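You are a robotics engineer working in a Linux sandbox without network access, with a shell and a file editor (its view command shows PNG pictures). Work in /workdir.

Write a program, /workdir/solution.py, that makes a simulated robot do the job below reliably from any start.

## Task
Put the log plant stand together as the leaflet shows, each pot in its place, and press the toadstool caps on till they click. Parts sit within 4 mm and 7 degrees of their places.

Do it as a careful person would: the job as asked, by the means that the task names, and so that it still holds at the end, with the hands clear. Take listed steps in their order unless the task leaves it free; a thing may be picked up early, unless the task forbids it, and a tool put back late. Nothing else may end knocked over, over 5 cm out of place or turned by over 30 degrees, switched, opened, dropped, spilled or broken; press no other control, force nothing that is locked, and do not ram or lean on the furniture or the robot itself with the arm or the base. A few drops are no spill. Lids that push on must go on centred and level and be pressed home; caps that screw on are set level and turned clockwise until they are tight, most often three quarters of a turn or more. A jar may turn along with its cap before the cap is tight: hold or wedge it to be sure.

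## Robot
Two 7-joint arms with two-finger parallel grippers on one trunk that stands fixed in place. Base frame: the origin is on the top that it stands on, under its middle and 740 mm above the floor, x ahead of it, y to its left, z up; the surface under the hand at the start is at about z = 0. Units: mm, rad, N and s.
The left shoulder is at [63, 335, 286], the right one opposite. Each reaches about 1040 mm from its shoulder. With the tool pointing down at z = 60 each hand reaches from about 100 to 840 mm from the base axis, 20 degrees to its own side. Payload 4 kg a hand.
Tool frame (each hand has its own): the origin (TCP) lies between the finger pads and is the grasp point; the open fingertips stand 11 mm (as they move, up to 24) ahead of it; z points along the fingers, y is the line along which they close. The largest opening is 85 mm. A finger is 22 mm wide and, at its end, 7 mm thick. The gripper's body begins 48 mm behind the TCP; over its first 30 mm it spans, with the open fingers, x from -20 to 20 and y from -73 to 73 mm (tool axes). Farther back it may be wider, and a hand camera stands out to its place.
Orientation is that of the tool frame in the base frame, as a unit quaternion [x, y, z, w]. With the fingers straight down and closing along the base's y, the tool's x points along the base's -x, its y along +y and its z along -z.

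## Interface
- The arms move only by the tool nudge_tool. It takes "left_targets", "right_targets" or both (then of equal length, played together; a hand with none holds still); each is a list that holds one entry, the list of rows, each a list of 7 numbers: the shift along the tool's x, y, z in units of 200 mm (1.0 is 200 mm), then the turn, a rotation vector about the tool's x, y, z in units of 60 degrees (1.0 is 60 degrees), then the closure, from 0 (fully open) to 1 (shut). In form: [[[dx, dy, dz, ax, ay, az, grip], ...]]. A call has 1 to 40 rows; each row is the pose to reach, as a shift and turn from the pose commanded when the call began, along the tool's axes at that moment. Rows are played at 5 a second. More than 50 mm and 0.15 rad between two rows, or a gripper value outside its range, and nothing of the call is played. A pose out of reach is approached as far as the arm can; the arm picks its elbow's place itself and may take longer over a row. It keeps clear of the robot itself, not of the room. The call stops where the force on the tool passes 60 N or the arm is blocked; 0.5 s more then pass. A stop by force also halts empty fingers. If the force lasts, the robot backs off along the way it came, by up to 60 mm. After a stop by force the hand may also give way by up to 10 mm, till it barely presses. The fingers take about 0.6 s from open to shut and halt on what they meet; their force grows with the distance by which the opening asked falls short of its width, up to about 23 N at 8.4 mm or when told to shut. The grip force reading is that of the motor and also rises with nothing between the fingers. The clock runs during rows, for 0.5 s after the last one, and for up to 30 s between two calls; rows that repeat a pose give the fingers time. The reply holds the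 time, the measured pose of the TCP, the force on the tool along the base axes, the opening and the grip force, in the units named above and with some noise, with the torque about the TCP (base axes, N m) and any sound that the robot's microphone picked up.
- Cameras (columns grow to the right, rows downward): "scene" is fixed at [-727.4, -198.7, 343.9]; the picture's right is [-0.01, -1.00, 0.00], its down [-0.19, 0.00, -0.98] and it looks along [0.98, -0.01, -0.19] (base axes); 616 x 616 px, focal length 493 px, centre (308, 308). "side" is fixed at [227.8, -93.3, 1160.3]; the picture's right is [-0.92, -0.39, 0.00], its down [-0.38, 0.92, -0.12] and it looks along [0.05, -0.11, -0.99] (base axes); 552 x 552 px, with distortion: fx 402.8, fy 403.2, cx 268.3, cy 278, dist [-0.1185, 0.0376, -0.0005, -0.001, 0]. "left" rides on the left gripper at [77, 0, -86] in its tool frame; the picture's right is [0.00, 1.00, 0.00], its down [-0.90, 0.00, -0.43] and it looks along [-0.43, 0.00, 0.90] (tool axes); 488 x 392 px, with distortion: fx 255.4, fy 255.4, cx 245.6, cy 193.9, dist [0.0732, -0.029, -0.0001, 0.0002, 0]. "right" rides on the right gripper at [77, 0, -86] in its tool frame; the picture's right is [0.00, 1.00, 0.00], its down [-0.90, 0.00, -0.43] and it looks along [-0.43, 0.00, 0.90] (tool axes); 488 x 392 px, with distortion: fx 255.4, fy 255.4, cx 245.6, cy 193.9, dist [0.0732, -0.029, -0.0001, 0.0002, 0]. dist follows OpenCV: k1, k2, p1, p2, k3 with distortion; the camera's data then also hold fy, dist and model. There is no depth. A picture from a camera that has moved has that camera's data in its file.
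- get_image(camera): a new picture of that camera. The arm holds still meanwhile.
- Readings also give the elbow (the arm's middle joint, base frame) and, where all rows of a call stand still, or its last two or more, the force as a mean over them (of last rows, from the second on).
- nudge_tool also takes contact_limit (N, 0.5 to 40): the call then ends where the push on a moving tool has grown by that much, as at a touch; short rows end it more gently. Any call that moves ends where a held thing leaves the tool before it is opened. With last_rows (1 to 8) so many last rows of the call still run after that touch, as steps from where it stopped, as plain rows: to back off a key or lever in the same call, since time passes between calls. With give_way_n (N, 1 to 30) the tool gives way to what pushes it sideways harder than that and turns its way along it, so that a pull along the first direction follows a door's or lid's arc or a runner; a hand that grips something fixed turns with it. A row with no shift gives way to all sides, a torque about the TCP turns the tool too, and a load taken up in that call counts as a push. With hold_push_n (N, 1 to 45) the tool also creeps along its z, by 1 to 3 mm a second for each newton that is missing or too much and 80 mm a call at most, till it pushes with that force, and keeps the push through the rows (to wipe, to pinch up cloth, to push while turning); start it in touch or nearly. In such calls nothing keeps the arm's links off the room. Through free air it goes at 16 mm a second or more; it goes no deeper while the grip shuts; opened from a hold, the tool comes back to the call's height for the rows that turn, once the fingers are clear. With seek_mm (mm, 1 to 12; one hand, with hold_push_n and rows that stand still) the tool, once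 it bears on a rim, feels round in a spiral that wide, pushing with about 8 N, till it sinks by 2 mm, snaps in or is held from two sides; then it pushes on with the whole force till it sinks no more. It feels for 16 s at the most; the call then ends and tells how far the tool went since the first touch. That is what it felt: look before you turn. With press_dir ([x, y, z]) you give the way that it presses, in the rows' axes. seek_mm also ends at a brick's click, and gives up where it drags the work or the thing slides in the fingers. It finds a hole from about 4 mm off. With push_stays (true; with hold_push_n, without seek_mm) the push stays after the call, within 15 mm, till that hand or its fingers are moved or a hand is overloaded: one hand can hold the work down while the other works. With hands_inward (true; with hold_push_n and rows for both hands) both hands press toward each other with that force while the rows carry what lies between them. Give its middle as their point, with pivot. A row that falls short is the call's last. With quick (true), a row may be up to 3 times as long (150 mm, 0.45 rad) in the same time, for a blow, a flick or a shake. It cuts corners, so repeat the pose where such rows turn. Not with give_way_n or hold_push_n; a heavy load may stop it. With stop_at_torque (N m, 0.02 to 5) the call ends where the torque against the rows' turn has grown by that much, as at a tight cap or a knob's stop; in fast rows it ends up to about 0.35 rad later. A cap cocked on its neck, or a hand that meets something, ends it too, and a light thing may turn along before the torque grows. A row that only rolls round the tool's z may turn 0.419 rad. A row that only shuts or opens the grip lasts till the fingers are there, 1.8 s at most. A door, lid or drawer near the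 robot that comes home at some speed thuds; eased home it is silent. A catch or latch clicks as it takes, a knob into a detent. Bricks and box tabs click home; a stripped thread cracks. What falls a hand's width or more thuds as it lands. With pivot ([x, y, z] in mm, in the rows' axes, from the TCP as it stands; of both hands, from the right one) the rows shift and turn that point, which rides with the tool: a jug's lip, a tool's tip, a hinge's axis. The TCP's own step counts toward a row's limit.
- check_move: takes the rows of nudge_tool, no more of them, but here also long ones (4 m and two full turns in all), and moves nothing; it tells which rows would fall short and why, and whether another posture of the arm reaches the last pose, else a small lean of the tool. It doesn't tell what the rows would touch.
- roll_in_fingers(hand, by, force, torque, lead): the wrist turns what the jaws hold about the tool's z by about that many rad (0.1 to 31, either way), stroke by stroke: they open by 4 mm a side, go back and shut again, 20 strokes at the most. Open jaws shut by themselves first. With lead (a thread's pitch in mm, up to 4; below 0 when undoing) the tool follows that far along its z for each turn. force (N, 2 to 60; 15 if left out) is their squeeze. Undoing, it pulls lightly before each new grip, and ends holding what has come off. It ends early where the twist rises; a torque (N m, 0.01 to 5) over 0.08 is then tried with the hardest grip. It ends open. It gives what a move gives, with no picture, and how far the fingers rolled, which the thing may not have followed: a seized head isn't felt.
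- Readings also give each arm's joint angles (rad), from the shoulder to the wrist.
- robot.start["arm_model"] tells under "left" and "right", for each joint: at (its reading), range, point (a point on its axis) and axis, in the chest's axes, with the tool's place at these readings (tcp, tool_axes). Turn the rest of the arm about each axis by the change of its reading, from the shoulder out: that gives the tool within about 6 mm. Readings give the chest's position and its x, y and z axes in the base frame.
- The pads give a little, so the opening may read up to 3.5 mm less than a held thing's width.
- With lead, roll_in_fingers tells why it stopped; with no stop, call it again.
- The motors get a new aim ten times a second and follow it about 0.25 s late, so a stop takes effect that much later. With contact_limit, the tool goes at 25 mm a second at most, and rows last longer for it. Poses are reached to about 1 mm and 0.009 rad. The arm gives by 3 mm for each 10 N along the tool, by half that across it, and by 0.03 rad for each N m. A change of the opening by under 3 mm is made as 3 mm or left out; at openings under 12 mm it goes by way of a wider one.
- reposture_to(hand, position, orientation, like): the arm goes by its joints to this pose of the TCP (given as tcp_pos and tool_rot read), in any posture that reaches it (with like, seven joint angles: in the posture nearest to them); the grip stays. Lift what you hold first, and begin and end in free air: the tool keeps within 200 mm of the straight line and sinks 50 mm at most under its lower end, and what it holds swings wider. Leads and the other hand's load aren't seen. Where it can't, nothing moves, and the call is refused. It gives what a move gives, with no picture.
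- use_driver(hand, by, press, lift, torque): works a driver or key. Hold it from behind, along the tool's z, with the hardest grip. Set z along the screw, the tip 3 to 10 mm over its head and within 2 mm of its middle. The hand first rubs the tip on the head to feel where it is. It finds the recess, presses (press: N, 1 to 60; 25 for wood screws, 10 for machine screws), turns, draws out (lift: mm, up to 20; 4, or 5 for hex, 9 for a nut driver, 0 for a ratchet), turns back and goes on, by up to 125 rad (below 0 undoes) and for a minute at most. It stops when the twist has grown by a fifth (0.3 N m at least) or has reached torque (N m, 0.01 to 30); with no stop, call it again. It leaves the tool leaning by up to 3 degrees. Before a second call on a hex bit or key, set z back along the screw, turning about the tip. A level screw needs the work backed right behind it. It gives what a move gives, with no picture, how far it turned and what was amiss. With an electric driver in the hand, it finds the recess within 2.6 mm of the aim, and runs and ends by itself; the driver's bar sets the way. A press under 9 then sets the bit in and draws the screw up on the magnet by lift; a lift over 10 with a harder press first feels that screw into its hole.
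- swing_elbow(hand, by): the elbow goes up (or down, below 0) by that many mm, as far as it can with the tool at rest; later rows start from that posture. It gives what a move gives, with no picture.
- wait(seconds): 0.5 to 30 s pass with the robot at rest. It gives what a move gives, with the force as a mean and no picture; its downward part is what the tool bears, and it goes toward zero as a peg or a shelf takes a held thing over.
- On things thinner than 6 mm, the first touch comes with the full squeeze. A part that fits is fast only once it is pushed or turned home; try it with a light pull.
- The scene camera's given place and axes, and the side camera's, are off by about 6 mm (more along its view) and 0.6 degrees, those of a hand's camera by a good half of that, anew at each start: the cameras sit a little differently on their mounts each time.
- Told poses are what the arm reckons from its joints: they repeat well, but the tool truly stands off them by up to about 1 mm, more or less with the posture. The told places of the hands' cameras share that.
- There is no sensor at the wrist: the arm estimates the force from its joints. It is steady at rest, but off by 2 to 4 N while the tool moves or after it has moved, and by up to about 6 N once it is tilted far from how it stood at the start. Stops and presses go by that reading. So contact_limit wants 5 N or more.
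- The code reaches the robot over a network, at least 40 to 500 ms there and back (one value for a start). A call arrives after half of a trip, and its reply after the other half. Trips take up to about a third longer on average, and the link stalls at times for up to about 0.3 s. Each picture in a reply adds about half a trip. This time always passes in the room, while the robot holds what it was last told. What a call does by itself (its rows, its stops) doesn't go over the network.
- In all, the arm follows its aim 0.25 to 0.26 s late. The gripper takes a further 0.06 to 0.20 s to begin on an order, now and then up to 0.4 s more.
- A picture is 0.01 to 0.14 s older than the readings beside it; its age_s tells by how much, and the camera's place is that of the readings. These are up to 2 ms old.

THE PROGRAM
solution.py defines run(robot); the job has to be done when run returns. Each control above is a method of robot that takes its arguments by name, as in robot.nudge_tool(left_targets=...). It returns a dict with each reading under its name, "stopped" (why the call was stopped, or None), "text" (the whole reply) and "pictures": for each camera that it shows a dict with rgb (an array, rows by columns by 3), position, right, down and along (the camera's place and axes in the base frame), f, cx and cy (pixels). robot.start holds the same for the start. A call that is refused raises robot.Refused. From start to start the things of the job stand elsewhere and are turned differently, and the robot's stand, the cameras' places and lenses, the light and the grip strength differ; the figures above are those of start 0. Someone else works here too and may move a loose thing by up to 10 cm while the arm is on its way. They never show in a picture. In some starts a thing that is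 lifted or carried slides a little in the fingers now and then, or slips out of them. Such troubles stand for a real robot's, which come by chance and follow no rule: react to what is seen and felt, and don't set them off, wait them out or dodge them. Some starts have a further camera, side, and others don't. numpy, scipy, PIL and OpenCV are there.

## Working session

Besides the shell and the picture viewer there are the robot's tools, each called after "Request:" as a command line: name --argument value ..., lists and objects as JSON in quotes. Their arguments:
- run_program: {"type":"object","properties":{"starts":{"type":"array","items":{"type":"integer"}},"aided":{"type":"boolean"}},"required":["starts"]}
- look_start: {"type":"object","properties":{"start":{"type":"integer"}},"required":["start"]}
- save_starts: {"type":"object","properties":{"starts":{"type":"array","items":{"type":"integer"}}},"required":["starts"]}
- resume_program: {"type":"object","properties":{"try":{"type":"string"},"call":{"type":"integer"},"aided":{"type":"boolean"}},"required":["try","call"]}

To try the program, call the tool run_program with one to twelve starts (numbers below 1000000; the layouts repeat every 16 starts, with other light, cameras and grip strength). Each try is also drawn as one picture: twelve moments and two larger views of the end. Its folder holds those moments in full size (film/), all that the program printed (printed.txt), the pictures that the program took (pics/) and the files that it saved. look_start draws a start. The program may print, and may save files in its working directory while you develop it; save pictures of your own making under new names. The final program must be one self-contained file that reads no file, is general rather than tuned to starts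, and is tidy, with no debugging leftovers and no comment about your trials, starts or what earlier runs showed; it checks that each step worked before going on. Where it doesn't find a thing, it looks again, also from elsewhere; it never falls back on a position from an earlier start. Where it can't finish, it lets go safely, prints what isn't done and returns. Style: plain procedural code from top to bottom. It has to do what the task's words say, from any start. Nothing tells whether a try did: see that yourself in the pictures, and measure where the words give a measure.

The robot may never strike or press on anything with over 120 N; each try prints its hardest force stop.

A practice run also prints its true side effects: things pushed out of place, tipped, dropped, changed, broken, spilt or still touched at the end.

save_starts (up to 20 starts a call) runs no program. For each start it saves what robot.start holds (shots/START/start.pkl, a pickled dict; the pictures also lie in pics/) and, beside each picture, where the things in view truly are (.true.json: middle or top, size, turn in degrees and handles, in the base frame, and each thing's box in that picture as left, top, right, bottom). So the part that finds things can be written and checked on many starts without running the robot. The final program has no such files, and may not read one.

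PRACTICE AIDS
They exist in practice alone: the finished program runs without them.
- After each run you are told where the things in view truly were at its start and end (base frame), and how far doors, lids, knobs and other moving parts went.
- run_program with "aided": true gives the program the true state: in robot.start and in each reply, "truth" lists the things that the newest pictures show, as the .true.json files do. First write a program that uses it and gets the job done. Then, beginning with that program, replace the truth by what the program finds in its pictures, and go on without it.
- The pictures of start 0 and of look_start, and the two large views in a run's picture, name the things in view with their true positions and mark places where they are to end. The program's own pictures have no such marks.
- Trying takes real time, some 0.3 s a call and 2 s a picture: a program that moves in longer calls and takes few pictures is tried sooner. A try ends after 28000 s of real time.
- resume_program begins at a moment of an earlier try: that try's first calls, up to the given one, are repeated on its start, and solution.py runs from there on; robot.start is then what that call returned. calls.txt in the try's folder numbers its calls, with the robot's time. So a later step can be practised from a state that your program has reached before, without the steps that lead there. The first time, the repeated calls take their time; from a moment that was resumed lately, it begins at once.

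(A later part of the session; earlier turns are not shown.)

```bash
cd /workdir; cat src/p0_head.py src/p1_arm.py src/p2_move.py
```

```text
"""Puts the log plant stand together as its leaflet shows.

The hand cameras find the leaflet, the slab and the loose parts. Each part is then fetched by the hand that
reaches it best, measured in the fingers, felt onto its peg, pressed home and checked. Units: mm, rad, N.
"""
from types import SimpleNamespace

import cv2
import numpy as np
from scipy.interpolate import CubicSpline
from scipy.spatial.transform import Rotation

HANDS = ("left", "right")
LOGS = ("short log", "medium log", "tall log")
UP = np.array([0.0, 0.0, 1.0])
YAWS = np.radians(np.arange(0, 360, 15))
HEIGHTS = np.array([0, 15, 35, 60, 90, 125, 165, 210])
TILTS = np.radians([0, 15, -15, 30, -30, 45, -45, 60, 75])
MOST_TRIES = 14
BODY_MARGIN = 6
TRAVEL_MARGIN = 22
GENTLY = dict(step=5, contact_limit=10)
ANY_WAY = np.diag([4, 4, 4, 0.15, 0.15, 0])[:5]
JOINT_WEIGHTS = np.array([1, 1.2, 0.8, 1, 0.6, 0.7, 0.4])

# In the tool's frame: where the camera sits, and the middle of the view that the fingers leave free.
CAMERA_AT = np.array([77.0, 0.0, -86.0])
FREE_SIGHT = np.array([-0.2, 0.0, 0.98])


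def log_profile(height):
    return [(6.5, 0, "hole"), (18.5, 0, "tan"), (16.7, height + 0.4, "bark"), (6, height + 0.4, "tan"),
            (6, height + 8.3, "tan"), (0, height + 8.3, "tan")]


def pot_profile(colour):
    return [(16, 0, colour), (20, 25, colour), (22, 26, colour), (22, 38, colour), (18.8, 38, colour),
            (18.5, 36.5, "soil"), (11, 37, "soil"), (15, 44, "leaf"), (8, 48, "leaf"), (0, 49, "leaf")]


# The kit. A profile runs from the middle of a part's foot to its top: radius, height and colour up to there.
# width is what the jaws read on the part, grip how high above its foot the fingertips end, and socket how far it
# sinks onto its seat. rests gives the tilts at which it can rest, each with the merit of a fit beyond doubt.
LOG = dict(radius=18.5, width=35, socket=16, rests={0: 1.4, 91: 1.15})
POT = dict(radius=22.5, height=50, width=43.5, grip=22, socket=8, rests={0: 0.9, 78: 0.8})
SHAPES = {
    "stalk": dict(radius=11, height=44, width=21, grip=3, socket=16, rests={0: 0.65, 97: 0.7}, profile=[
        (10.2, 0, "cream"), (11.2, 6, "cream"), (10, 13, "cream"), (8, 24, "cream"), (7.4, 36.4, "cream"),
        (3.5, 36.4, "cream"), (3.5, 43.6, "cream"), (0, 43.6, "cream")]),
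    "cap": dict(radius=19.5, height=20, width=38, grip=1, socket=8, rests={0: 1.2, 90: 1.2, 180: 1}, profile=[
        (3.8, 0, "hole"), (17, 0, "cream"), (19.6, 2.5, "cream"), (19.8, 3.7, "red"), (19, 7.5, "red"), (17, 12, "red"),
        (13.4, 16.3, "red"), (8.6, 19, "red"), (0, 20, "red")]),
    "short log": dict(LOG, height=49, grip=14, profile=log_profile(40)),
    "medium log": dict(LOG, height=84, grip=45, profile=log_profile(75)),
    "tall log": dict(LOG, height=119, grip=80, profile=log_profile(110)),
    "saucer": dict(radius=29.5, height=22, width=57.5, grip=3, socket=9, rests={0: 1.5, 90: 1.3, 180: 1.8}, profile=[
        (6.5, 0, "hole"), (29, 0, "tan"), (28.7, 22.4, "bark"), (20, 22.4, "tan"), (18.5, 14, "tan"), (0, 14, "tan")]),
    "blue pot": dict(POT, profile=pot_profile("blue")),
    "white pot": dict(POT, rests={0: 0.6, 78: 0.55}, profile=pot_profile("white")),
    "orange pot": dict(POT, profile=pot_profile("orange")),
}

# The slab in its own frame: where its pale wood meets the bark (every 10 degrees), its leaf and its pegs.
SLAB_RADII = [111.6, 113.7, 111.7, 105.5, 98.9, 93.9, 90.9, 87.7, 83.9, 82.6, 84.6, 89.2, 94.1, 98.0, 102.4, 107.9,
              113.0, 115.3, 112.5, 107.9, 103.7, 100.0, 95.6, 90.4, 86.2, 84.4, 84.2, 84.0, 83.0, 83.2, 86.2, 88.4,
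              93.6, 98.1, 101.7, 107.1]
SLAB_LEAF = (32, -67)
SLAB_TOP = 27.0
PEGS = {"left": (-86.0, -25.4), "right": (69.9, -43.8), "short": (-4.9, -44.2), "medium": (47.9, 30.6), "tall": (-45.4, 38.1)}

# The leaflet's drawings, by which it is told: middle and half sizes across and up its sloping face, and darkness.
DRAWINGS = [(-150, 196, 46, 25, 1), (-48, 189, 46, 25, 0.5), (51, 186, 46, 25, 0.5), (152, 175, 46, 25, 0.5),
            (146, 212, 9, 26, 1), (-151, 38, 39, 22, 0.55), (-158, 78, 10, 30, 0.7), (-49, 37, 37, 20, 0.5),
            (-55, 78, 9, 30, 0.7), (51, 48, 46, 25, 1), (44, 92, 13, 38, 1.2), (75, 80, 10, 20, 1),
            (152, 70, 44, 34, 1.1), (-70, 292, 130, 12, 0.6)]

# Colours as against the table top: hue in degrees, the range of saturation and that of log brightness.
COLOURS = {
    "tan": (61, 0.25, 0.55, -0.9, 1), "bark": (54, 0.25, 0.55, -3, -0.85), "red": (30, 0.65, 1.8, -3, 1),
    "cream": (70, 0.08, 0.15, -1, 1), "blue": (-115, 0.12, 0.8, -3, 1), "orange": (41, 0.3, 0.78, -3, 1),
    "white": (75, -0.06, 0.05, -1.1, 1), "soil": (95, 0, 0.3, -3, -0.9), "leaf": (145, 0.22, 0.6, -3, 1),
    "moss": (115, 0.3, 0.9, -3, 1), "hole": (70, -0.06, 0.2, -3, -0.35),
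}

# The leaflet's steps in their order: the part, the peg over which it goes, and its foot's height there.
STEPS = [
    ("stalk", "left", 27), ("stalk", "right", 27),
    ("cap", "left", 63), ("cap", "right", 63),
    ("short log", "short", 27), ("medium log", "medium", 27), ("tall log", "tall", 27),
    ("saucer", "short", 67), ("saucer", "medium", 102), ("saucer", "tall", 137),
    ("blue pot", "short", 81), ("white pot", "medium", 116), ("orange pot", "tall", 151),
]


# ---------------------------------------------------------------- geometry

def unit(v):
    return v / np.maximum(np.linalg.norm(v, axis=-1, keepdims=True), 1e-9)


def about_z(angle):
    return Rotation.from_rotvec(np.multiply.outer(angle, UP)).as_matrix()


def tool_down(yaw, tilt=0.0):
    """The tool's axes, fingers down, turned by yaw and leant by tilt about the line of closing."""
    lean = Rotation.from_rotvec(np.multiply.outer(tilt, [0.0, 1.0, 0.0])).as_matrix()
    return about_z(yaw) @ np.diag([-1.0, 1.0, -1.0]) @ lean


def on_table(pose, xy, z=0.0):
    """Points given in the frame of a thing that stands at pose (x, y, yaw), in the base frame."""
    xy = np.asarray(xy, float)
    c, s = np.cos(pose[2]), np.sin(pose[2])
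    x, y = pose[0] + c * xy[..., 0] - s * xy[..., 1], pose[1] + s * xy[..., 0] + c * xy[..., 1]
    return np.stack([x, y, np.broadcast_to(z, x.shape)], -1)


def in_frame(pose, points):
    return (points - [pose[0], pose[1], 0.0]) @ about_z(pose[2])


def tip_ahead(gap):
    """How far the fingertips stand ahead of the TCP at this opening."""
    return min(24.0, 11 + np.sqrt(57.15 ** 2 - (gap / 2 - 5) ** 2) - 43.1)


# ---------------------------------------------------------------- the arms' kinematics

def make_arm(start, hand):
    model = start["arm_model"][hand]
    origin, chest = np.array(start["chest position"]), np.array(start["chest axes"]).T
    axes = unit(np.array(model["axis"]) @ chest.T)
    cross = np.array([np.cross(np.eye(3), a) for a in axes])
    arm = SimpleNamespace(
        hand=hand, at=np.array(model["at"]), low=np.array(model["range"])[:, 0], high=np.array(model["range"])[:, 1],
        points=np.array(model["point"]) @ chest.T + origin, axes=axes, cross=cross, cross2=cross @ cross,
        tcp=chest @ model["tcp"] + origin, tool=Rotation.from_matrix(chest @ np.array(model["tool_axes"]).T).as_matrix(),
        closure=0.0, held=None, errand=None, clear_z=0.0, bumps=[], mount=np.zeros(6), white=np.full(3, 160.0))
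    tcp, tool, points, axes = (a[0] for a in forward(arm, np.zeros(7)))
    arm.signs = np.sign([axes[j, 1 if j % 2 else 2] for j in range(7)])
    arm.stretched = tool
    arm.shoulder = np.array([*points[0, :2], points[1, 2]])
    arm.lengths = np.diff([points[1, 2], points[3, 2], points[5, 2], tcp[2]])
    return arm


def forward(arm, q):
    """For each row of joint angles: the TCP, the tool's axes, and a point on each joint and its axis."""
    turn = np.atleast_2d(q) - arm.at
    n = len(turn)
    rot, shift = np.tile(np.eye(3), (n, 1, 1)), np.zeros((n, 3))
    points, axes = np.empty((n, 7, 3)), np.empty((n, 7, 3))
    for j in range(7):
        points[:, j], axes[:, j] = rot @ arm.points[j] + shift, rot @ arm.axes[j]
        angle = turn[:, j, None, None]
        rot = rot @ (np.eye(3) + np.sin(angle) * arm.cross[j] + (1 - np.cos(angle)) * arm.cross2[j])
        shift = points[:, j] - rot @ arm.points[j]
    return rot @ arm.tcp + shift, rot @ arm.tool, points, axes


def follow(arm, q, position, tool, rounds=4):
    """The joint angles with which the arm gets from q to a pose nearby, and whether it gets there."""
    q = np.array(np.atleast_2d(q), float)
    for _ in range(rounds):
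        tcp, rot, points, axes = forward(arm, q)
        miss = np.hstack([(position - tcp) / 300, Rotation.from_matrix(tool @ rot.transpose(0, 2, 1)).as_rotvec()])
        jac = np.concatenate([np.cross(axes, tcp[:, None] - points) / 300, axes], 2)
        step = (jac @ np.linalg.solve(jac.transpose(0, 2, 1) @ jac + 1e-4 * np.eye(6), miss[..., None]))[..., 0]
        q += step / np.maximum(1, np.abs(step).max(1, keepdims=True) / 0.4)
    return q, np.linalg.norm(miss, axis=1) < 0.003


def joint_room(arm, q):
    return np.minimum(q - arm.low, arm.high - q).min(-1)


def bearing(arm, q):
    """How straight down the tool points and how straight up the elbow stands, as cosines."""
    _, tool, points, _ = forward(arm, q)
    line = points[:, 5] - points[:, 1]
    return -tool[:, 2, 2], np.sum(unit(np.cross(line, points[:, 3] - points[:, 1])) * unit(np.cross(line, UP)), 1)


def postures(arm, positions, tools, swivels=np.radians([0, -20, 20, -40, 40, -62, 62])):
    """Postures for these poses, with the elbow swung to several places; gives them and their poses' numbers."""
    upper, fore, hand = arm.lengths
    which = np.repeat(np.arange(len(positions)), len(swivels))
    swivel = np.tile(swivels, len(positions))[:, None]
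    line = positions[which] - hand * tools[which, :, 2] - arm.shoulder
    span = np.linalg.norm(line, axis=1, keepdims=True)
    near = (span[:, 0] > 235) & (span[:, 0] < upper + fore - 8)
    which, swivel, line, span = which[near], swivel[near], unit(line[near]), span[near]
    if not len(which):
        return np.zeros((0, 7)), which
    above = unit(UP - line * line[:, 2:])
    along = (upper ** 2 - fore ** 2 + span ** 2) / (2 * span)
    elbow = along * line + np.sqrt(upper ** 2 - along ** 2) * (np.cos(swivel) * above + np.sin(swivel) * np.cross(line, above))
    z, onward = unit(elbow), unit(line * span - elbow)
    bend = arm.signs[3] * np.arccos(np.sum(z * onward, 1))
    y = arm.signs[3] * unit(np.cross(z, onward))
    upper_axes = np.stack([np.cross(y, z), y, z], -1)
    fore_axes = upper_axes @ Rotation.from_rotvec(np.outer(bend, [0, 1, 0])).as_matrix()
    wrist_axes = fore_axes.transpose(0, 2, 1) @ tools[which] @ arm.stretched.T
    q = np.column_stack([zyz_angles(upper_axes), bend, zyz_angles(wrist_axes)])
    for j in (0, 4):
        twin = q.copy()
        twin[:, j:j + 3] = twin[:, j:j + 3] * [1, -1, 1] + [np.pi, 0, np.pi]
        q, which = np.vstack([q, twin]), np.tile(which, 2)
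    q, reached = follow(arm, q * arm.signs, positions[which], tools[which], 5)
    q = (q + np.pi) % (2 * np.pi) - np.pi
    good = reached & (joint_room(arm, q) > 0.06)
    return q[good], which[good]


def zyz_angles(rot):
    return np.column_stack([np.arctan2(rot[:, 1, 2], rot[:, 0, 2]), np.arccos(np.clip(rot[:, 2, 2], -1, 1)),
                            np.arctan2(rot[:, 2, 1], -rot[:, 2, 0])])


# ---------------------------------------------------------------- clearances

def hand_balls(gap, held=None):
    """Balls (x, y, z, radius, in the tool's frame) that fill the hand and what it holds."""
    tip, y = tip_ahead(gap), gap / 2
    side = [(x, y + 3.5, tip - back, 4) for x in (-7, 0, 7) for back in (4, 12)]
    side += [(x, y + 7, tip - back, 7) for x in (-5, 5) for back in (22, 34)]
    for x in (-5, 5):
        side += [(x, y + 17, tip - 52, 16), (x, y / 2 + 36, tip / 2 - 69, 16), (x, 46 + y / 4, -86, 16)]
    side += [(0, 14, -71, 23), (58, 28, -152, 21)]
    balls = side + [(x, -y, z, r) for x, y, z, r in side]
    balls += [(0, 0, -105, 42), (0, 0, -137, 42), (0, 0, -175, 45), (0, 0, -215, 45),
              (85, 0, -97, 21), (52, 0, -108, 13), (62, 0, -152, 21)]
    return np.array(balls + ([] if held is None else part_balls(held)), float)


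def part_balls(part):
    shape = SHAPES[part.kind]
    size = min(shape["radius"], shape["height"] / 2)
    layer = [np.zeros(3)] if size == shape["radius"] else circle(part.axis, shape["radius"] - size, 8)
    heights = np.linspace(size, shape["height"] - size, int(shape["height"] / size) - 1)
    return [(*(part.foot + z * part.axis + out), size) for z in heights for out in layer]


def circle(axis, radius, count):
    a = unit(np.cross(axis, [1.0, 0.0, 0.0] if abs(axis[0]) < 0.7 else [0.0, 1.0, 0.0]))
    angles = np.arange(count)[:, None] * 2 * np.pi / count
    return radius * (np.cos(angles) * a + np.sin(angles) * np.cross(axis, a))


def link_balls(points):
    """Centres and radii of the balls that fill an arm from its shoulder to its wrist."""
    shoulder, elbow, wrist, flange = points[:, 1], points[:, 3], points[:, 5], points[:, 6]
    centres = [shoulder + t * (elbow - shoulder) for t in np.linspace(0, 1, 8)]
    centres += [elbow + t * (wrist - elbow) for t in np.linspace(0, 1, 7)[1:]] + [wrist + 0.3 * (flange - wrist)]
    return np.stack(centres, 1), np.array([72, 66, 56, 52, 52, 56, 66, 72, 66, 54, 48, 48, 58, 64, 56.0])


def to_cylinder(points, foot, axis, radius, height):
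    offset = points - foot
    along = offset @ axis
    out = np.sqrt(np.maximum(np.sum(offset * offset, -1) - along ** 2, 0)) - radius
    over = np.maximum(along - height, -along)
    return np.hypot(np.maximum(out, 0), np.maximum(over, 0)) + np.minimum(np.maximum(out, over), 0)


def to_box(points, low, high):
    out = np.maximum(np.array(low) - points, points - np.array(high))
    return np.linalg.norm(np.maximum(out, 0), axis=-1) + np.minimum(out.max(-1), 0)


def to_mast(points):
    return np.minimum.reduce([
        to_cylinder(points, np.zeros(3), UP, 50, 72), to_box(points, (-122, -30, 70), (74, 30, 97)),
        to_cylinder(points, np.array([-5.0, 0, 95]), unit(np.array([-0.25, 0, 1])), 19, 800),
        to_box(points, (-270, -70, 810), (-110, 70, 970))])


def to_leaflet(job, points):
    x, y, z = np.moveaxis(in_frame(job.leaflet, points), -1, 0)
    return np.hypot(np.maximum(np.abs(x) - 211, 0), np.maximum(np.maximum(0.5 * z - 0.866 * (y + 101), z - 267), -1e-9))


def to_slab(job, points):
    x, y, z = np.moveaxis(in_frame(job.slab, points), -1, 0)
    out = (np.hypot(x / 121, y / 92) - 1) * 92
    return np.hypot(np.maximum(out, 0), np.maximum(z - SLAB_TOP, 0)) + np.minimum(np.maximum(out, z - SLAB_TOP), 0)


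def to_room(job, points):
    """How far these points are from the walls, the cupboard, the far end of the bench, the leaflet and the mast."""
    x, y, z = np.moveaxis(in_frame(job.wall, points), -1, 0)
    return np.minimum.reduce([-y - job.wall_doubt * (np.abs(x) + 250), 740 - x, y + 1250, 1050 - z, np.maximum(230 - x, y + 890),
< truncated 39 characters >m(x + 800, z - 290), to_leaflet(job, points), to_mast(points)])


def to_part(points, part):
    return to_cylinder(points, part.foot, part.axis, SHAPES[part.kind]["radius"], SHAPES[part.kind]["height"])


def to_work(job, points, but=()):
    """How far these points are from the slab, its pegs and the parts."""
    gap = np.full(points.shape[:-1], 200.0)
    low = points[..., 2] < 340
    near = points[low]
    gaps = [gap[low]] + [to_part(near, part) for part in job.parts if not any(part is b for b in but)]
    if job.slab is not None:
        gaps += [to_cylinder(near, on_table(job.slab, peg, SLAB_TOP), UP, 6, 15) for peg in PEGS.values()]
        if not any(job.slab is b for b in but):
            gaps.append(to_slab(job, near))
    gap[low] = np.minimum.reduce(gaps)
    return gap


def to_robot(job, points):
    return np.minimum.reduce([to_cylinder(points, arm.shoulder * [1, 1, 0], UP, 52, 290) for arm in job.arms.values()])


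def from_bench_edge(job, points):
    return in_frame(job.wall, points)[..., 1] + 800


def hand_clearance(job, positions, tools, balls, floor, but=()):
    """The least distance between the hand and its surroundings, down to the floor's height, at each of these poses."""
    centres = positions[:, None] + balls[:, :3] @ tools.transpose(0, 2, 1)
    fixed = np.minimum(to_robot(job, centres), to_room(job, centres)) - np.clip(balls[:, 3] - 4, 0, BODY_MARGIN)
    return (np.minimum.reduce([to_work(job, centres, but), fixed, centres[..., 2] - floor]) - balls[:, 3]).min(1)


def arm_balls(arm, q, balls):
    """Centres and radii of the links' balls, followed by those of the hand's larger balls."""
    tcp, tool, points, _ = forward(arm, q)
    links, radii = link_balls(points)
    big = balls[balls[:, 3] > 9]
    return np.concatenate([links, tcp[:, None] + big[:, :3] @ tool.transpose(0, 2, 1)], 1), np.append(radii, big[:, 3])


def other_arm(job, arm):
    return job.arms[HANDS[arm.hand == "left"]]


def arms_apart(arm, q, balls, other):
    return ball_gap(*arm_balls(arm, q, balls), *arm_balls(other, other.q, hand_balls(other.gap, other.held)))


def arm_clearance(job, arm, q, balls, alone=False):
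    """The least distance of the arm's links from the room, and of arm and hand from the rest of the robot.

    With alone, the other arm counts only up to its shoulder, as it can make way."""
    centres, radii = arm_balls(arm, q, balls)
    links = centres[:, 2:15]
    room = np.minimum.reduce([to_room(job, links), to_work(job, links), links[..., 2] - job.floor + 35])
    room = (room - radii[2:15]).min(1) - 12
    own = ball_gap(centres[:, 13:], radii[13:], centres[:, :4], radii[:4]) - BODY_MARGIN
    other = other_arm(job, arm)
    if alone:
        across = ball_gap(centres, radii, other.shoulder + [[[0, 0, 0], [0, 0, 120], [0, 0, 240]]], np.array([85, 85, 70]))
    else:
        across = arms_apart(arm, q, balls, other)
    return np.minimum.reduce([room, own, across - 20])


def ball_gap(centres, radii, others, other_radii):
    square = np.sum(centres ** 2, -1)[..., None] + np.sum(others ** 2, -1)[:, None] - 2 * centres @ others.transpose(0, 2, 1)
    return (np.sqrt(np.maximum(square, 0)) - radii[:, None] - other_radii).min((1, 2))


def clearance(job, arm, q, balls, alone=False):
    tcp, tool, _, _ = forward(arm, q)
    return np.minimum(hand_clearance(job, tcp, tool, balls, job.floor), arm_clearance(job, arm, q, balls, alone))


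# ---------------------------------------------------------------- moving

class Setback(Exception):
    """A step did not go as planned; the text says how."""


def take_readings(job, reply):
    for hand, arm in job.arms.items():
        arm.q = np.array(reply[hand + "_joint angles"])
        arm.position = np.array(reply[hand + "_tcp_pos"])
        arm.rot = Rotation.from_quat(reply[hand + "_tool_rot"]).as_matrix()
        arm.force = np.array(reply[hand + "_ft_force"])
        arm.gap = reply[hand + "_finger_gap"]
    return listen(job, reply)


def listen(job, reply):
    job.clicks += any(line.startswith("heard") and "snap" in line for line in reply["text"].splitlines())
    return reply


def rows_to(arm, position, tool, closure, step=40.0):
    shift = arm.aim_rot.T @ (position - arm.aim)
    turn = Rotation.from_matrix(arm.aim_rot.T @ tool).as_rotvec()
    count = int(min(40, np.ceil(max(1, np.linalg.norm(shift) / step, np.linalg.norm(turn) / 0.12))))
    return [[*map(float, np.append(shift / 200, turn / np.radians(60)) * k / count), closure] for k in range(1, count + 1)]


def slide(job, arm, position=None, tool=None, closure=None, step=40.0, dwell=0, **options):
    """Moves the tool in a straight line. With options the robot may end it elsewhere."""
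    position = arm.aim if position is None else position
    tool = arm.aim_rot if tool is None else tool
    arm.closure = arm.closure if closure is None else float(closure)
    rows = rows_to(arm, position, tool, arm.closure, step)
    rows += [rows[-1]] * min(dwell, 40 - len(rows))
    reply = take_readings(job, job.robot.nudge_tool(**{arm.hand + "_targets": [rows]}, **options))
    ended_elsewhere = reply["stopped"] or "out of reach" in reply["text"] or "hold_push_n" in options
    arm.aim, arm.aim_rot = (arm.position, arm.rot) if ended_elsewhere else (position, tool)
    return reply


def move(job, arm, position, tool=None, leeway=4, **options):
    """A straight move that has to arrive, with whatever the hand holds."""
    reply = slide(job, arm, position, tool, **options)
    if has_lost(arm) or "left the tool" in reply["text"] or np.linalg.norm(arm.position - position) > leeway:
        raise Setback(reply["stopped"] or "the %s hand did not get where it was sent" % arm.hand)


def rise(job, arm):
    move(job, arm, np.append(arm.aim[:2], max(arm.clear_z, arm.aim[2])), leeway=10)


def has_lost(arm):
    return arm.held is not None and arm.gap < SHAPES[arm.held.kind]["width"] / 3


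def closure_for(gap):
    return float(np.clip(1 - gap / 85, 0, 1))


def between(a, b, step):
    return a + np.linspace(0, 1, 3 + int(np.abs(b - a).sum() / step))[:, None] * (b - a)


def get_on(free, a, b):
    """The last free posture on each of the straight ways from a to b, and whether that is the way's end."""
    a, b = np.broadcast_arrays(np.atleast_2d(a), b)
    count = np.ceil(np.abs(b - a).sum(1) / 0.06) + 1
    done, going = np.zeros(len(a)), np.arange(len(a))
    while len(going):
        shares = np.minimum((done[going, None] + np.arange(1, 13)) / count[going, None], 1)
        q = a[going, None] + shares[..., None] * (b - a)[going, None]
        steps = np.cumprod(free(q.reshape(-1, 7)).reshape(-1, 12), 1).sum(1)
        done[going] += steps
        going = going[(steps == 12) & (done[going] < count[going])]
    return a + np.minimum(done / count, 1)[:, None] * (b - a), done >= count


def find_path(job, arm, goal, alone=False):
    """Postures from the present one to the goal, between which the arm can go straight by its joints.

    Routes are grown from both ends till they meet: first upward, then ever farther afield and less upright.
    The elbow stays up, as the robot takes other postures than those asked for where it is not.
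    A part is carried over the bench."""
    balls = hand_balls(arm.gap, arm.held)
    ends = np.array([arm.q, goal])
    tcp, tool, _, _ = forward(arm, ends)
    end_gaps = np.minimum(clearance(job, arm, ends, balls, alone), TRAVEL_MARGIN)
    if end_gaps[1] < -3:
        return None
    least_down, least_up = np.minimum([0.72, 0.4], np.min(bearing(arm, ends), 1) - 0.05)
    least_in = min(130, from_bench_edge(job, tcp).min() - 25)

    def free(q):
        from_ends = np.abs(q[:, None] - ends).max(-1)
        needed = np.minimum((end_gaps - 3 + 40 * from_ends).min(1), TRAVEL_MARGIN)
        down, up = bearing(arm, q)
        untried = np.all([joint_distance(q, bump) > 0.4 * joint_distance(arm.q, bump).clip(0, 2) for bump in arm.bumps], 0)
        over_bench = arm.held is None or from_bench_edge(job, forward(arm, q)[0]) > least_in
        return (clearance(job, arm, q, balls, alone) >= needed) & (down >= least_down) & (up >= least_up) & untried & over_bench

    if get_on(free, *ends)[1][0]:
        return [goal]
    trees = [[[end]] for end in ends]
    for turn in range(70):
        side = turn % 2
        own, others = (np.array([route[-1] for route in tree]) for tree in (trees[side], trees[1 - side]))
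        if turn < 2:
            aims = follow(arm, own[[0] * 4], tcp[side] + np.outer([40, 80, 130, 190], UP), tool[side], 6)[0]
        else:
            a, b = (heads[job.random.integers(len(heads), size=12)] for heads in (own, others))
            aims = job.random.normal(a + job.random.random((12, 1)) * (b - a), min(0.08 * turn, 1))
            least_down, least_in = least_down - 0.15 * (turn > 5), least_in - 10 * (turn > 40)
        aims = np.clip(aims, arm.low + 0.08, arm.high - 0.08)
        starts = joint_distance(aims[:, None], own).argmin(1)
        grown, arrived = get_on(free, own[starts], aims)
        grown = np.where(arrived[:, None], grown, 0.7 * grown + 0.3 * own[starts])
        meets = joint_distance(grown[:, None], others).argmin(1)
        answers, met = get_on(free, others[meets], grown)
        routes = [trees[side][i] + [q] + trees[1 - side][k][::-1] for i, q, k in zip(starts[met], grown[met], meets[met])]
        if routes:
            route = min(routes, key=lambda route: joint_distance(np.array(route[1:]), route[:-1]).sum())
            return shortened(free, shortened(free, route[::1 if side else -1])[::-1])[1:]
        trees[side] += [trees[side][i] + [q] for i, q in zip(starts, grown) if joint_distance(q, own[i]) > 0.03]
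        trees[1 - side] += [trees[1 - side][k] + [q] for k, q in zip(meets, answers) if joint_distance(q, others[k]) > 0.1]
    return None


def shortened(free, route):
    """The route with its corners cut."""
    stops = np.vstack([np.linspace(a, b, 4)[1:] for a, b in zip(route, route[1:])])
    short, ahead = [route[0]], 0
    while ahead < len(stops):
        ahead += 1 + np.flatnonzero(get_on(free, short[-1], stops[ahead:])[1]).max(initial=0)
        short.append(stops[ahead - 1])
    return short


def travel(job, arm, goal, then=()):
    """Takes the arm to a posture, if there is a way. The other arm makes way for that and for the postures that follow."""
    for _ in range(3):
        path = find_path(job, arm, goal, alone=True)
        if path is None:
            break
        way = np.vstack([between(a, b, 0.5) for a, b in zip([arm.q] + path, path)] + list(then))
        make_way(job, arm, way)
        gaps = arms_apart(arm, way, hand_balls(arm.gap, arm.held), other_arm(job, arm))
        if gaps.min() < 55:
            path = find_path(job, arm, goal) if gaps[-1] > 20 else None
        if path is None:
            break
        if run_path(job, arm, path):
            return True
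    return False


def reposture(job, arm, q):
    """Sends the arm to a posture; gives the reply, or None if the robot finds no way there."""
    tcp, tool = (a[0] for a in forward(arm, q)[:2])
    try:
        reply = job.robot.reposture_to(hand=arm.hand, position=tcp.tolist(), like=q.tolist(),
                                       orientation=Rotation.from_matrix(tool).as_quat().tolist())
    except job.robot.Refused:
        return None
    take_readings(job, reply)
    arm.aim, arm.aim_rot = (arm.position, arm.rot) if reply["stopped"] else (tcp, tool)
    return reply


def run_path(job, arm, path):
    """Takes the arm along a path in short legs; tells whether the robot kept to it. From a bump it goes back."""
    arm.clear_z, leg = 0.0, job.random.uniform(0.6, 0.75)
    for a, b in zip([arm.q] + path, path):
        for q in np.linspace(a, b, 2 + int(np.abs(b - a).max() / leg))[1:]:
            before, reply = arm.q, reposture(job, arm, q)
            if reply is None:
                return False
            if has_lost(arm) or "left the tool" in reply["text"]:
                raise Setback("the part left the %s hand" % arm.hand)
            if reply["stopped"]:
                arm.bumps.append(arm.q)
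                reposture(job, arm, before)
                raise Setback(reply["stopped"])
            if np.abs(arm.q - q).max() > 0.6 or np.linalg.norm(np.diff(forward(arm, [arm.q, q])[2][:, 3], axis=0)) > 45:
                return False
    return True


def joint_distance(a, b):
    return np.linalg.norm((a - b) * JOINT_WEIGHTS, axis=-1)


def make_way(job, arm, way):
    """Moves the idle arm aside if it would hamper the other in these postures."""
    idle = other_arm(job, arm)
    busy, radii = arm_balls(arm, way, hand_balls(arm.gap, arm.held))
    balls = hand_balls(idle.gap, idle.held)

    def room_left(q):
        centres = arm_balls(idle, q, balls)
        return np.min([ball_gap(*centres, one[None], radii) for one in busy], 0)

    now = room_left(idle.q)[0]
    if now > 65:
        return
    side, yaw, reach = (a.ravel() for a in np.meshgrid(np.radians(np.arange(0, 360, 20)), YAWS[::6], [260, 380]))
    positions = idle.shoulder * [1, 1, 0] + np.column_stack([reach * np.cos(side), reach * np.sin(side), 0 * side + 380])
    q = postures(idle, positions, tool_down(side + yaw), np.radians([0, -30, 30]))[0]
    q = q[np.argsort(joint_distance(q, idle.q))][:900]
    q = q[(clearance(job, idle, q, balls) > TRAVEL_MARGIN) & (joint_room(idle, q) > 0.25)]
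    gaps = room_left(q)
    cost = joint_distance(q, idle.q) - np.minimum(gaps, 160) / 50 + np.maximum(70 - gaps, 0) / 4
    cost += 5 * (idle.held is not None) * (from_bench_edge(job, forward(idle, q)[0]) < 150)
    for i in np.argsort(cost)[:12:3]:
        path = find_path(job, idle, q[i]) if gaps[i] > now + 5 else None
        if path is not None and run_path(job, idle, path):
            break


def bring_camera(job, arms, spot, tools, height):
    """Brings a hand's camera to the handiest of these views: of a spot, from a height, with the tool so turned."""
    sights = tools @ FREE_SIGHT
    eyes = spot + sights * ((height - spot[2]) / sights[:, 2])[:, None]
    shares = np.linspace(0.1, 0.9, 12)[:, None]
    lines = spot + shares[..., None] * (eyes - spot)
    in_view = np.all(np.minimum(to_room(job, lines), to_robot(job, lines)) > 40 * shares, 0)
    eyes, tools = eyes[in_view], tools[in_view]
    options = []
    for arm in arms:
        q, _ = postures(arm, eyes - tools @ CAMERA_AT, tools)
        q = q[np.argsort(joint_distance(q, arm.q))][:400]
        if len(q):
            gaps = clearance(job, arm, q, hand_balls(arm.gap, arm.held), alone=True)
            cost = joint_distance(q, arm.q) + 3 * np.maximum(0.3 - joint_room(arm, q), 0) - np.minimum(gaps, 40) / 40
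            options += [(cost[i] + 5 * (arm.held is not None), arm, q[i]) for i in np.flatnonzero(gaps > 15)]
    for _, arm, goal in sorted(options, key=lambda option: option[0])[:12:4]:
        if travel(job, arm, goal):
            return arm
    return None
```

```bash
cd /workdir; cat src/p4_plan.py src/p5_stock.py
```

```text
# ---------------------------------------------------------------- choosing grips

def open_gap(kind):
    return SHAPES[kind]["width"] + 14


def pad_reach(cosine):
    """How far a fingertip reaches past the point that it pinches, along a line at this cosine to the finger."""
    return 6 * np.abs(cosine) + 11 * np.sqrt(np.maximum(1 - cosine ** 2, 0))


def over_floor(gap, positions, tools, floor):
    """These TCP positions, raised where the fingertips, at this opening, would touch the floor."""
    down = -tools[..., 2, 2]
    lowest = floor + 1 + pad_reach(down) + (tip_ahead(gap) - 6) * down
    return positions + np.maximum(lowest - positions[..., 2], 0)[..., None] * UP


def floor_of(part):
    return part.foot[2] - foot_height(part.kind, part.axis)


def grip_positions(part, tools):
    """Where the TCP stands when the fingers, turned like this, hold the part."""
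    shape, fingers = SHAPES[part.kind], tools[..., 2]
    pinch = part.foot + (shape["grip"] + pad_reach(fingers @ part.axis))[..., None] * part.axis
    return over_floor(shape["width"], pinch - (tip_ahead(shape["width"]) - 6) * fingers, tools, floor_of(part))


def set_positions(held, places, tools):
    """Where the TCP stands when the held part rests on these places."""
    feet = places + foot_height(held.kind, tools.reshape(-1, 3, 3)[0] @ held.axis) * UP
    return over_floor(SHAPES[held.kind]["width"], feet - tools @ held.foot, tools, places[..., 2])


def in_hand(part, position, tool):
    """The part in the tool's frame; the jaws turn it square to their line of closing."""
    return make_part(part.kind, (part.foot - position) @ tool, unit(part.axis @ tool * [1, 0, 1]))


def held_part(arm):
    return make_part(arm.held.kind, arm.position + arm.rot @ arm.held.foot, arm.rot @ arm.held.axis)


def righting_tilt(axis):
    """The tool's tilt that stands a part with this axis in the hand upright, or the nearest, and what then lacks."""
    wanted = np.arctan2(axis[..., 0], -axis[..., 2])
    tilt = np.clip(wanted, TILTS.min(), TILTS.max())
    return tilt, np.abs(wanted - tilt)


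def approaches(job, arm, positions, tools, balls, held_balls, part):
    """Ways straight down to these poses at a part: each has its postures at the top and the bottom, and a cost."""
    but = [part, job.slab] if to_slab(job, positions[0] * [1, 1, 0]) < 0 else [part]
    both, lifts = np.vstack([balls, held_balls]), HEIGHTS[HEIGHTS >= 90]
    gaps = np.array([hand_clearance(job, positions + h * UP, tools, balls, -100, but) for h in HEIGHTS])
    gaps[0, hand_clearance(job, positions, tools, balls, 0, [part]) < -1.5] = -1
    at_top = np.minimum(gaps[-len(lifts):], [hand_clearance(job, positions + h * UP, tools, held_balls, -100, but) for h in lifts])
    least = np.minimum(np.minimum.accumulate(gaps)[-len(lifts):], at_top + (0 if part is None else 12))
    best = np.argmax(np.minimum(at_top, 18) - lifts[:, None] / 40 - 100 * (least <= 0), 0)
    lifts, gaps = lifts[best], least[best, np.arange(len(best))]
    sight = positions[:, None] + np.linspace(0.35, 0.8, 4)[:, None] * (tools @ CAMERA_AT)[:, None]
    hidden = to_work(job, sight, but).min(1) < 8
    usable = np.flatnonzero(gaps > 0)
    tops, which = postures(arm, positions[usable] + lifts[usable, None] * UP, tools[usable])
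    which = usable[which]
    q, gap, room = tops, gaps[which], joint_room(arm, tops)
    for share in (1, 0.66, 0.33, -0.05):
        if not len(q):
            break
        q, reached = follow(arm, q, positions[which] + share * lifts[which, None] * UP, tools[which], 3)
        room = np.minimum(room, joint_room(arm, q))
        gap = np.minimum(gap, arm_clearance(job, arm, q, both, alone=True))
        good = reached & (room > 0.07) & (gap > 0) & (np.abs(q[:, 3]) > 0.3)
        q, tops, which, gap, room = q[good], tops[good], which[good], gap[good], room[good]
    cost = 6 * np.exp(-gap / 7) + 10 * np.maximum(0.3 - room, 0) + lifts[which] / 150 + 3 * hidden[which]
    cost += job.unease * job.random.random(len(positions))[which]
    return [SimpleNamespace(arm=arm, part=part, top=tops[k], bottom=q[k], position=positions[i], tool=tools[i], lift=lifts[i], cost=cost[k])
            for k, i in enumerate(which)]


def ways_to_take(job, arm, part, tilt):
    tools = tool_down(YAWS + np.arctan2(part.axis[1], part.axis[0]), tilt)
    tools = tools[np.abs(tools[:, :, 1] @ part.axis) < 0.27]
    positions = grip_positions(part, tools)
    holding = hand_balls(SHAPES[part.kind]["width"], in_hand(part, positions[0], tools[0]))
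    return approaches(job, arm, positions, tools, hand_balls(open_gap(part.kind)), holding, part)


def ways_to_set(job, arm, held, places, part=None, righted=1.0):
    """Ways to stand the held part on one of these places, with the tool leant by this share of what rights the part."""
    tools = tool_down(np.tile(YAWS, len(places)), righted * righting_tilt(held.axis)[0])
    positions = set_positions(held, np.repeat(places, len(YAWS), 0), tools)
    holding = hand_balls(SHAPES[held.kind]["width"], held)
    return approaches(job, arm, positions, tools, hand_balls(open_gap(held.kind)), holding, part)


def total_cost(way):
    return way.cost + 0.7 * joint_distance(way.top, way.arm.q)


def plan_grips(job, parts, seat=None):
    """Ways to take one of these parts so that the same hand can stand it on the seat, or else on the table."""
    plans = []
    for tilt in TILTS if seat is None else TILTS[:5]:
        if seat is not None and plans and min(map(total_cost, plans)) < 4 + 4 * abs(tilt):
            break
        for part in parts:
            for arm in job.arms.values():
                takes = ways_to_take(job, arm, part, tilt)
                if takes and seat is not None:
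                    puts = ways_to_set(job, arm, in_hand(part, takes[0].position, takes[0].tool), seat[None], part)
                    tops, costs = np.array([put.top for put in puts]), np.array([put.cost for put in puts])
                    takes = takes if puts else []
                for take in takes:
                    put_tilt, lacking = righting_tilt(part.axis @ take.tool)
                    take.cost += 2 * (abs(tilt) + tilt ** 2 + put_tilt ** 4) + 25 * lacking
                    take.cost += 0 if seat is None else (joint_distance(take.top, tops) + costs).min()
                plans += takes
    return plans


def ways_to_press(job, cap):
    """Ways to bring shut fingertips down on a cap."""
    ways = []
    for tilt in TILTS[:7]:
        tools = tool_down(YAWS, tilt)
        positions = cap.foot + (SHAPES["cap"]["height"] + 7 * abs(np.sin(tilt))) * UP - tip_ahead(0) * tools[:, :, 2]
        for arm in job.arms.values():
            ways += approaches(job, arm, positions, tools, hand_balls(0), hand_balls(0), cap)
        if ways:
            break
    return ways


def ways_to_push(job, part, yaws, tilts):
    """Ways to set shut fingertips beside a part, each with a stroke that pushes it out to where it has more room."""
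    own, shut, middle = np.array(part_balls(part)), hand_balls(0), middle_of(part)
    but = [part, job.slab] if floor_of(part) > SLAB_TOP / 2 else [part]
    ways = []
    for yaw, heading in zip(YAWS, ring(len(YAWS))):
        centres = own[:, :3] + np.outer([0, 10, 20, 35, 55], heading)[:, None]
        room = (np.minimum.reduce([to_work(job, centres, but), to_room(job, centres), to_robot(job, centres)]) - own[:, 3]).min(1)
        if room.min() < min(room[0], 5) - 2.5:
            continue
        tools = tool_down(yaw + np.repeat(yaws, len(tilts)), np.tile(tilts, len(yaws)))
        behind = np.max((middle - own[:, :3]) @ heading + own[:, 3]) + 19
        tips = middle * [1, 1, 0] - behind * heading
        positions = over_floor(0, tips - (tip_ahead(0) - 6) * tools[:, :, 2], tools, floor_of(part) + 2)
        stroke = 65 * heading
        clear = np.min([hand_clearance(job, positions + t * stroke, tools, shut, 0, but) for t in (0.25, 0.5, 0.75, 1)], 0) > 0
        for arm in job.arms.values() if clear.any() else ():
            for way in approaches(job, arm, positions[clear], tools[clear], shut, shut, None):
                way.stroke, way.cost = stroke, way.cost - min(room[-1], 45) / 3
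                ways.append(way)
    return [way for way in sorted(ways, key=total_cost)[:100] if can_slide(job, way.arm, way.bottom, way.position + way.stroke, way.tool)]


def can_slide(job, arm, q, position, tool):
    q, reached = follow(arm, q, position, tool, 6)
    return reached[0] and joint_room(arm, q)[0] > 0.05 and arm_clearance(job, arm, q, hand_balls(0), alone=True)[0] > 0


def gets_hemmed_in(job, part):
    """Whether the stand, once built up to this part's turn, would leave the fingers no good way to it."""
    turn = max(step for step, (kind, _, _) in enumerate(STEPS) if kind == part.kind)
    later = SimpleNamespace(**vars(job))
    later.parts, later.unease = [make_part(STEPS[step][0], seat_of(job, step)) for step in range(turn)], 0
    ways = (way for tilt in TILTS[:7] for arm in job.arms.values() for way in ways_to_take(later, arm, part, tilt))
    return to_slab(job, part.foot) < 170 and not any(way.cost < 6 for way in ways)


def free_places(job):
    """Some places on the table that are near the slab and well clear of everything."""
    cells = table_cells(job, 30, 480, -650) + 10 * UP
    room = np.minimum.reduce([to_work(job, cells), to_room(job, cells) - 40, to_robot(job, cells) - 50])
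    worth = np.minimum(room, 130) - 0.25 * np.linalg.norm(cells[:, :2] - job.slab[:2], axis=1) + job.random.normal(0, 25, len(cells))
    return cells[np.argsort(np.where(room > 65, -worth, 1000 - room))[:16]] * [1, 1, 0]


# ---------------------------------------------------------------- taking stock

def table_cells(job, pitch, half_width, front, back=-30):
    return on_table(job.wall, np.mgrid[-half_width:half_width:pitch, front:back:pitch].reshape(2, -1).T)


def seat_of(job, step):
    _, peg, height = STEPS[step]
    return on_table(job.slab, PEGS[peg], height)


def least_seen(job, views, visited, cells):
    """The middle of the patch among these cells that the views show worst, and how much it lacks, from 0 to 1."""
    cells = cells + 15 * UP
    cells = cells[(np.minimum(to_room(job, cells), to_robot(job, cells)) > 12) & [not is_near(cell, visited) for cell in cells]]
    seen = np.zeros(len(cells))
    for view in views:
        mask = cv2.erode(mask_of(job, view), np.ones((15, 15)), borderValue=0)
        shown = pick(mask, project(view, cells)) * (0.3 + 0.7 * pick(mask, project(view, cells + 80 * UP)))
        seen += shown * np.minimum((400 / np.linalg.norm(cells - view.eye, axis=1)) ** 2, 1.5)
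    nearness = np.exp(-np.linalg.norm(cells[:, None] - cells, axis=-1) / 50)
    lack = nearness @ np.exp(-seen) / nearness.sum(1).max()
    return cells[np.argmax(lack)], lack.max()


def survey(job, views):
    """Adds views to these till the part of the table on which the kit lies is well seen."""
    views, visited, cells = list(views), [], table_cells(job, 30, 530, -700, -150)
    for _ in range(20):
        spot, lack = least_seen(job, views, visited, cells[cells[:, 0] > -70])
        if lack < 0.12:
            break
        visited.append(spot)
        yaws = YAWS + job.random.uniform(0, 1)
        for tilt, height in ((0, 380), (-0.3, 380), (-0.3, 450), (-0.55, 340)):
            arm = bring_camera(job, job.arms.values(), spot, tool_down(yaws, tilt), height)
            if arm is not None:
                views.append(look(job, arm.hand))
                break
    return views


def look_round(job, arms, spot, height, tilt=0.0):
    """Views of a spot from three sides."""
    views, first = [], job.random.uniform(0, 2 * np.pi)
    for side in range(3):
        yaws = first + np.radians(120 * side + np.arange(-45, 46, 15))
        for higher, lean in ((0, tilt), (45, tilt), (45, 0.0), (100, 0.0)):
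            arm = bring_camera(job, arms, spot, tool_down(yaws, lean), height + higher)
            if arm is not None:
                views.append(look(job, arm.hand))
                break
    return views


def look_closely(job, spot):
    return look_round(job, job.arms.values(), spot, 225 + spot[2], tilt=-0.3)


def find_leaflet(job):
    """Finds the leaflet, and by it roughly the wall. The hands turn their cameras round till it shows."""
    for attempt in range(5):
        views = [look(job, camera) for camera in job.robot.start["pictures"] if attempt or camera != "side"]
        job.leaflet = search_leaflet(job, views, (450, 0, -np.pi / 2), (350, 600, np.pi / 2), 20000 * (1 + attempt))
        if job.leaflet is not None:
            job.wall = np.append(on_table(job.leaflet, (0, 120))[:2], job.leaflet[2])
            return
        for arm in job.arms.values():
            rolled = np.append(arm.q[:6], (arm.q[6] + 3.8) % 5.2 - 2.6)
            run_path(job, arm, [rolled])
    raise Setback("the leaflet is not to be seen")


def balance_colours(job, views):
    for hand, arm in job.arms.items():
        own = [view for view in views if view.hand == hand]
        if own:
            arm.white = table_colour(own)
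        for view in own:
            develop(view, arm.white)


def calibrate(job, views, height):
    """Adds views of the slab by each hand to these, and finds from them how the cameras sit on the hands."""
    earlier = len(views)
    for arm in job.arms.values():
        views += look_round(job, [arm], on_table(job.slab, (0, 0), SLAB_TOP), height)
    balance_colours(job, views)
    fit = fit_slab(job, views, job.slab, 6, calibrate=True)
    if np.any((fit.counts > 40)[earlier:] & (fit.shares < 0.4)[earlier:]):
        raise Setback("the views of the slab disagree")
    job.slab = fit.pose
    for arm, mount in zip(job.arms.values(), fit.mounts):
        arm.mount = mount


def get_bearings(job):
    """Finds the room, the slab and the parts, and calibrates the hands' cameras."""
    if job.leaflet is None:
        find_leaflet(job)
    views = survey(job, [])
    balance_colours(job, views)
    leaflet = search_leaflet(job, views, job.leaflet, (25, 25, 0.1), 300)
    job.leaflet = job.leaflet if leaflet is None else leaflet
    job.wall, job.wall_doubt = find_wall(job, views)
    job.slab = search_slab(job, views, on_table(job.wall, (0, -420))[:2], 450)
    if job.slab is None:
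        raise Setback("the slab is not to be seen")
    calibrate(job, views, 300)
    find_loose_parts(job, views)
    calibrate(job, views, 170)


def track_slab(job, views, doubt):
    """Brings the slab's pose, and that of the parts on it, up to date; tells how far it has gone."""
    fit = fit_slab(job, views, job.slab, doubt)
    if fit.counts.sum() < 15:
        return 0.0
    if fit.shares @ fit.counts < 0.45 * fit.counts.sum():
        rough = search_slab(job, views, job.slab[:2], 130 + 40 * job.unease)
        fit = None if rough is None else fit_slab(job, views, rough, 5)
        if fit is None or fit.shares @ fit.counts < max(0.6 * fit.counts.sum(), 45):
            raise Setback("the slab is not where it was")
    gone = np.linalg.norm(on_table(fit.pose, list(PEGS.values())) - on_table(job.slab, list(PEGS.values())), axis=1).max()
    job.slab = fit.pose
    for part in job.parts:
        if part.step is not None:
            part.foot = seat_of(job, part.step)
    return gone


def is_there(fit):
    return fit.edges + 0.55 * min(fit.colours, 0) > 0.26


def is_at(fit, seat):
    """Whether a fit is as near to a seat as the cameras can tell; a part that is not home stands high or askew."""
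    off = fit.foot - seat
    return np.hypot(*off[:2]) < 5.5 and -6 < off[2] < 3.5 and fit.axis[2] > np.cos(np.radians(7))


def is_seated(job, part, views):
    """Whether the views leave no doubt that the part is on its seat, or don't show that seat."""
    snug = refit(job, part, views, on_the_flat(1))
    askew = refit(job, part, views, ANY_WAY)
    off = not part.clicked and not is_at(askew, part.foot)
    # A stalk takes on the slab's tint, so only its outline tells.
    there = snug.edges > 0.18 if part.kind == "stalk" else is_there(snug)
    return not snug.seen or (there and not (off and snug.seen > 1.5 and askew.merit > snug.merit + 0.25))


def steps_done(job):
    return [part.step for part in job.parts if part.step is not None]


def topmost(job):
    """For each peg that has parts on it, the one on top."""
    stacks = [[part for part in job.parts if part.step is not None and STEPS[part.step][1] == peg] for peg in PEGS]
    return [max(stack, key=lambda part: part.step) for stack in stacks if stack]


def forget(job, part):
    job.parts = [other for other in job.parts if other is not part]


def missing_kinds(job):
    known = [part.kind for part in job.parts] + [arm.held.kind for arm in job.arms.values() if arm.held is not None]
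    return [kind for kind in SHAPES if known.count(kind) < sum(step[0] == kind for step in STEPS)]


def open_steps(job):
    """For each peg, the first step that is not done."""
    left = [[step for step, (_, on, _) in enumerate(STEPS) if on == peg and step not in steps_done(job)] for peg in PEGS]
    return sorted(steps[0] for steps in left if steps)


def candidates(job, views, fallen):
    """Fits of the missing parts to the views: standing on the table, or with fallen anywhere and in any pose."""
    cells = table_cells(job, 5, 720 if fallen else 540, -780)
    masks = [mask_of(job, view) for view in views]
    if not fallen:
        cells = cells[to_slab(job, cells) > 0]
        for view, mask in zip(views, masks):
            blot(view, mask, np.vstack([on_table(job.slab, slab_outline()[0] * 1.08, z) for z in (0, SLAB_TOP)]))
    fits = []
    for kind in missing_kinds(job):
        places = likely_places(job, kind, views, masks, cells, rest_axes(kind) if fallen else [UP])
        fits += [refit(job, part, views, resting_freedom(part, 4)) for part in places[:24 if fallen else 6]]
        if fallen:
            fits += [refit(job, make_part(kind, seat_of(job, step)), views, ANY_WAY) for step in open_steps(job)]
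    return sorted((fit for fit in fits if sureness(fit) > 0.4 and fit.edges > 0.15), key=lambda fit: -fit.merit)


def is_near(point, spots):
    return any(np.linalg.norm((point - spot)[:2]) < 50 for spot in spots)


def search_parts(job, views, visited):
    """Notes the missing parts that the views show beyond doubt, and gives the likeliest places of the others.

    A part that doesn't stand on the table counts only near a spot that was visited for a close look."""
    hunches = []
    for fallen in (True, False) if visited else (False, True):
        for fit in candidates(job, views, fallen) if missing_kinds(job) else ():
            shape, middle = SHAPES[fit.kind], middle_of(fit)
            room = min(to_robot(job, middle), to_mast(middle), *(to_part(middle, part) for part in job.parts))
            if room < min(shape["radius"], shape["height"] / 2) - 9 or fit.kind not in missing_kinds(job):
                continue
            close = is_near(middle, visited)
            fit = best_pose(job, fit, views) if close or not fallen else fit
            sure = fit.kind in missing_kinds(job) and fit.edges > 0.3 and sureness(fit) > (1 if fit.seen > 1.5 else 1.2)
            if sure and (close and fit.seen > 1.5 or not fallen and fit.axis[2] == 1):
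                job.parts.append(fit)
            elif not close:
                hunches.append(fit)
    hunches.sort(key=lambda fit: np.linalg.norm(fit.foot[:2] - job.slab[:2]) / 2000 - fit.edges * min(fit.seen, 2) ** 0.5)
    return [middle_of(fit) for fit in hunches if fit.kind in missing_kinds(job)]


def find_loose_parts(job, views):
    """Finds the loose parts in these views; for those that don't show, looks closer and from elsewhere."""
    job.parts, visited = [part for part in job.parts if part.step is not None], []
    hunches = search_parts(job, views, visited)
    while missing_kinds(job) and len(visited) < 9:
        job.floor = max(45, *(SHAPES[kind]["height"] + 11 for kind in missing_kinds(job)))
        visited.append(hunches[0] if hunches and len(visited) % 3 < 2 else least_seen(job, views, visited, table_cells(job, 30, 720, -780))[0])
        views = views + look_closely(job, visited[-1])
        hunches = search_parts(job, views, visited)
    job.floor, job.vain_searches = 45, job.vain_searches + 1 if missing_kinds(job) else 0
    for part in job.parts:
        for step in open_steps(job) if part.step is None else ():
            if STEPS[step][0] == part.kind and is_at(part, seat_of(job, step)):
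                part.foot, part.axis, part.step = seat_of(job, step), UP, step


def take_stock(job):
    """Checks the slab and the topmost parts on it and, if the hands are free, finds all loose parts anew.

    Where a part has gone from its seat, the one under it is still to be checked."""
    built = len(steps_done(job))
    views = look_round(job, job.arms.values(), on_table(job.slab, (0, 0), 70), 340, tilt=-0.3)
    if not views:
        raise Setback("no camera gets to the slab")
    track_slab(job, views, 3)
    for part in topmost(job):
        if not is_seated(job, part, views) and not is_seated(job, part, views + look_closely(job, middle_of(part))):
            forget(job, part)
    if open_steps(job) and all(arm.held is None for arm in job.arms.values()):
        find_loose_parts(job, survey(job, views))
    job.stale = len(steps_done(job)) < built
```

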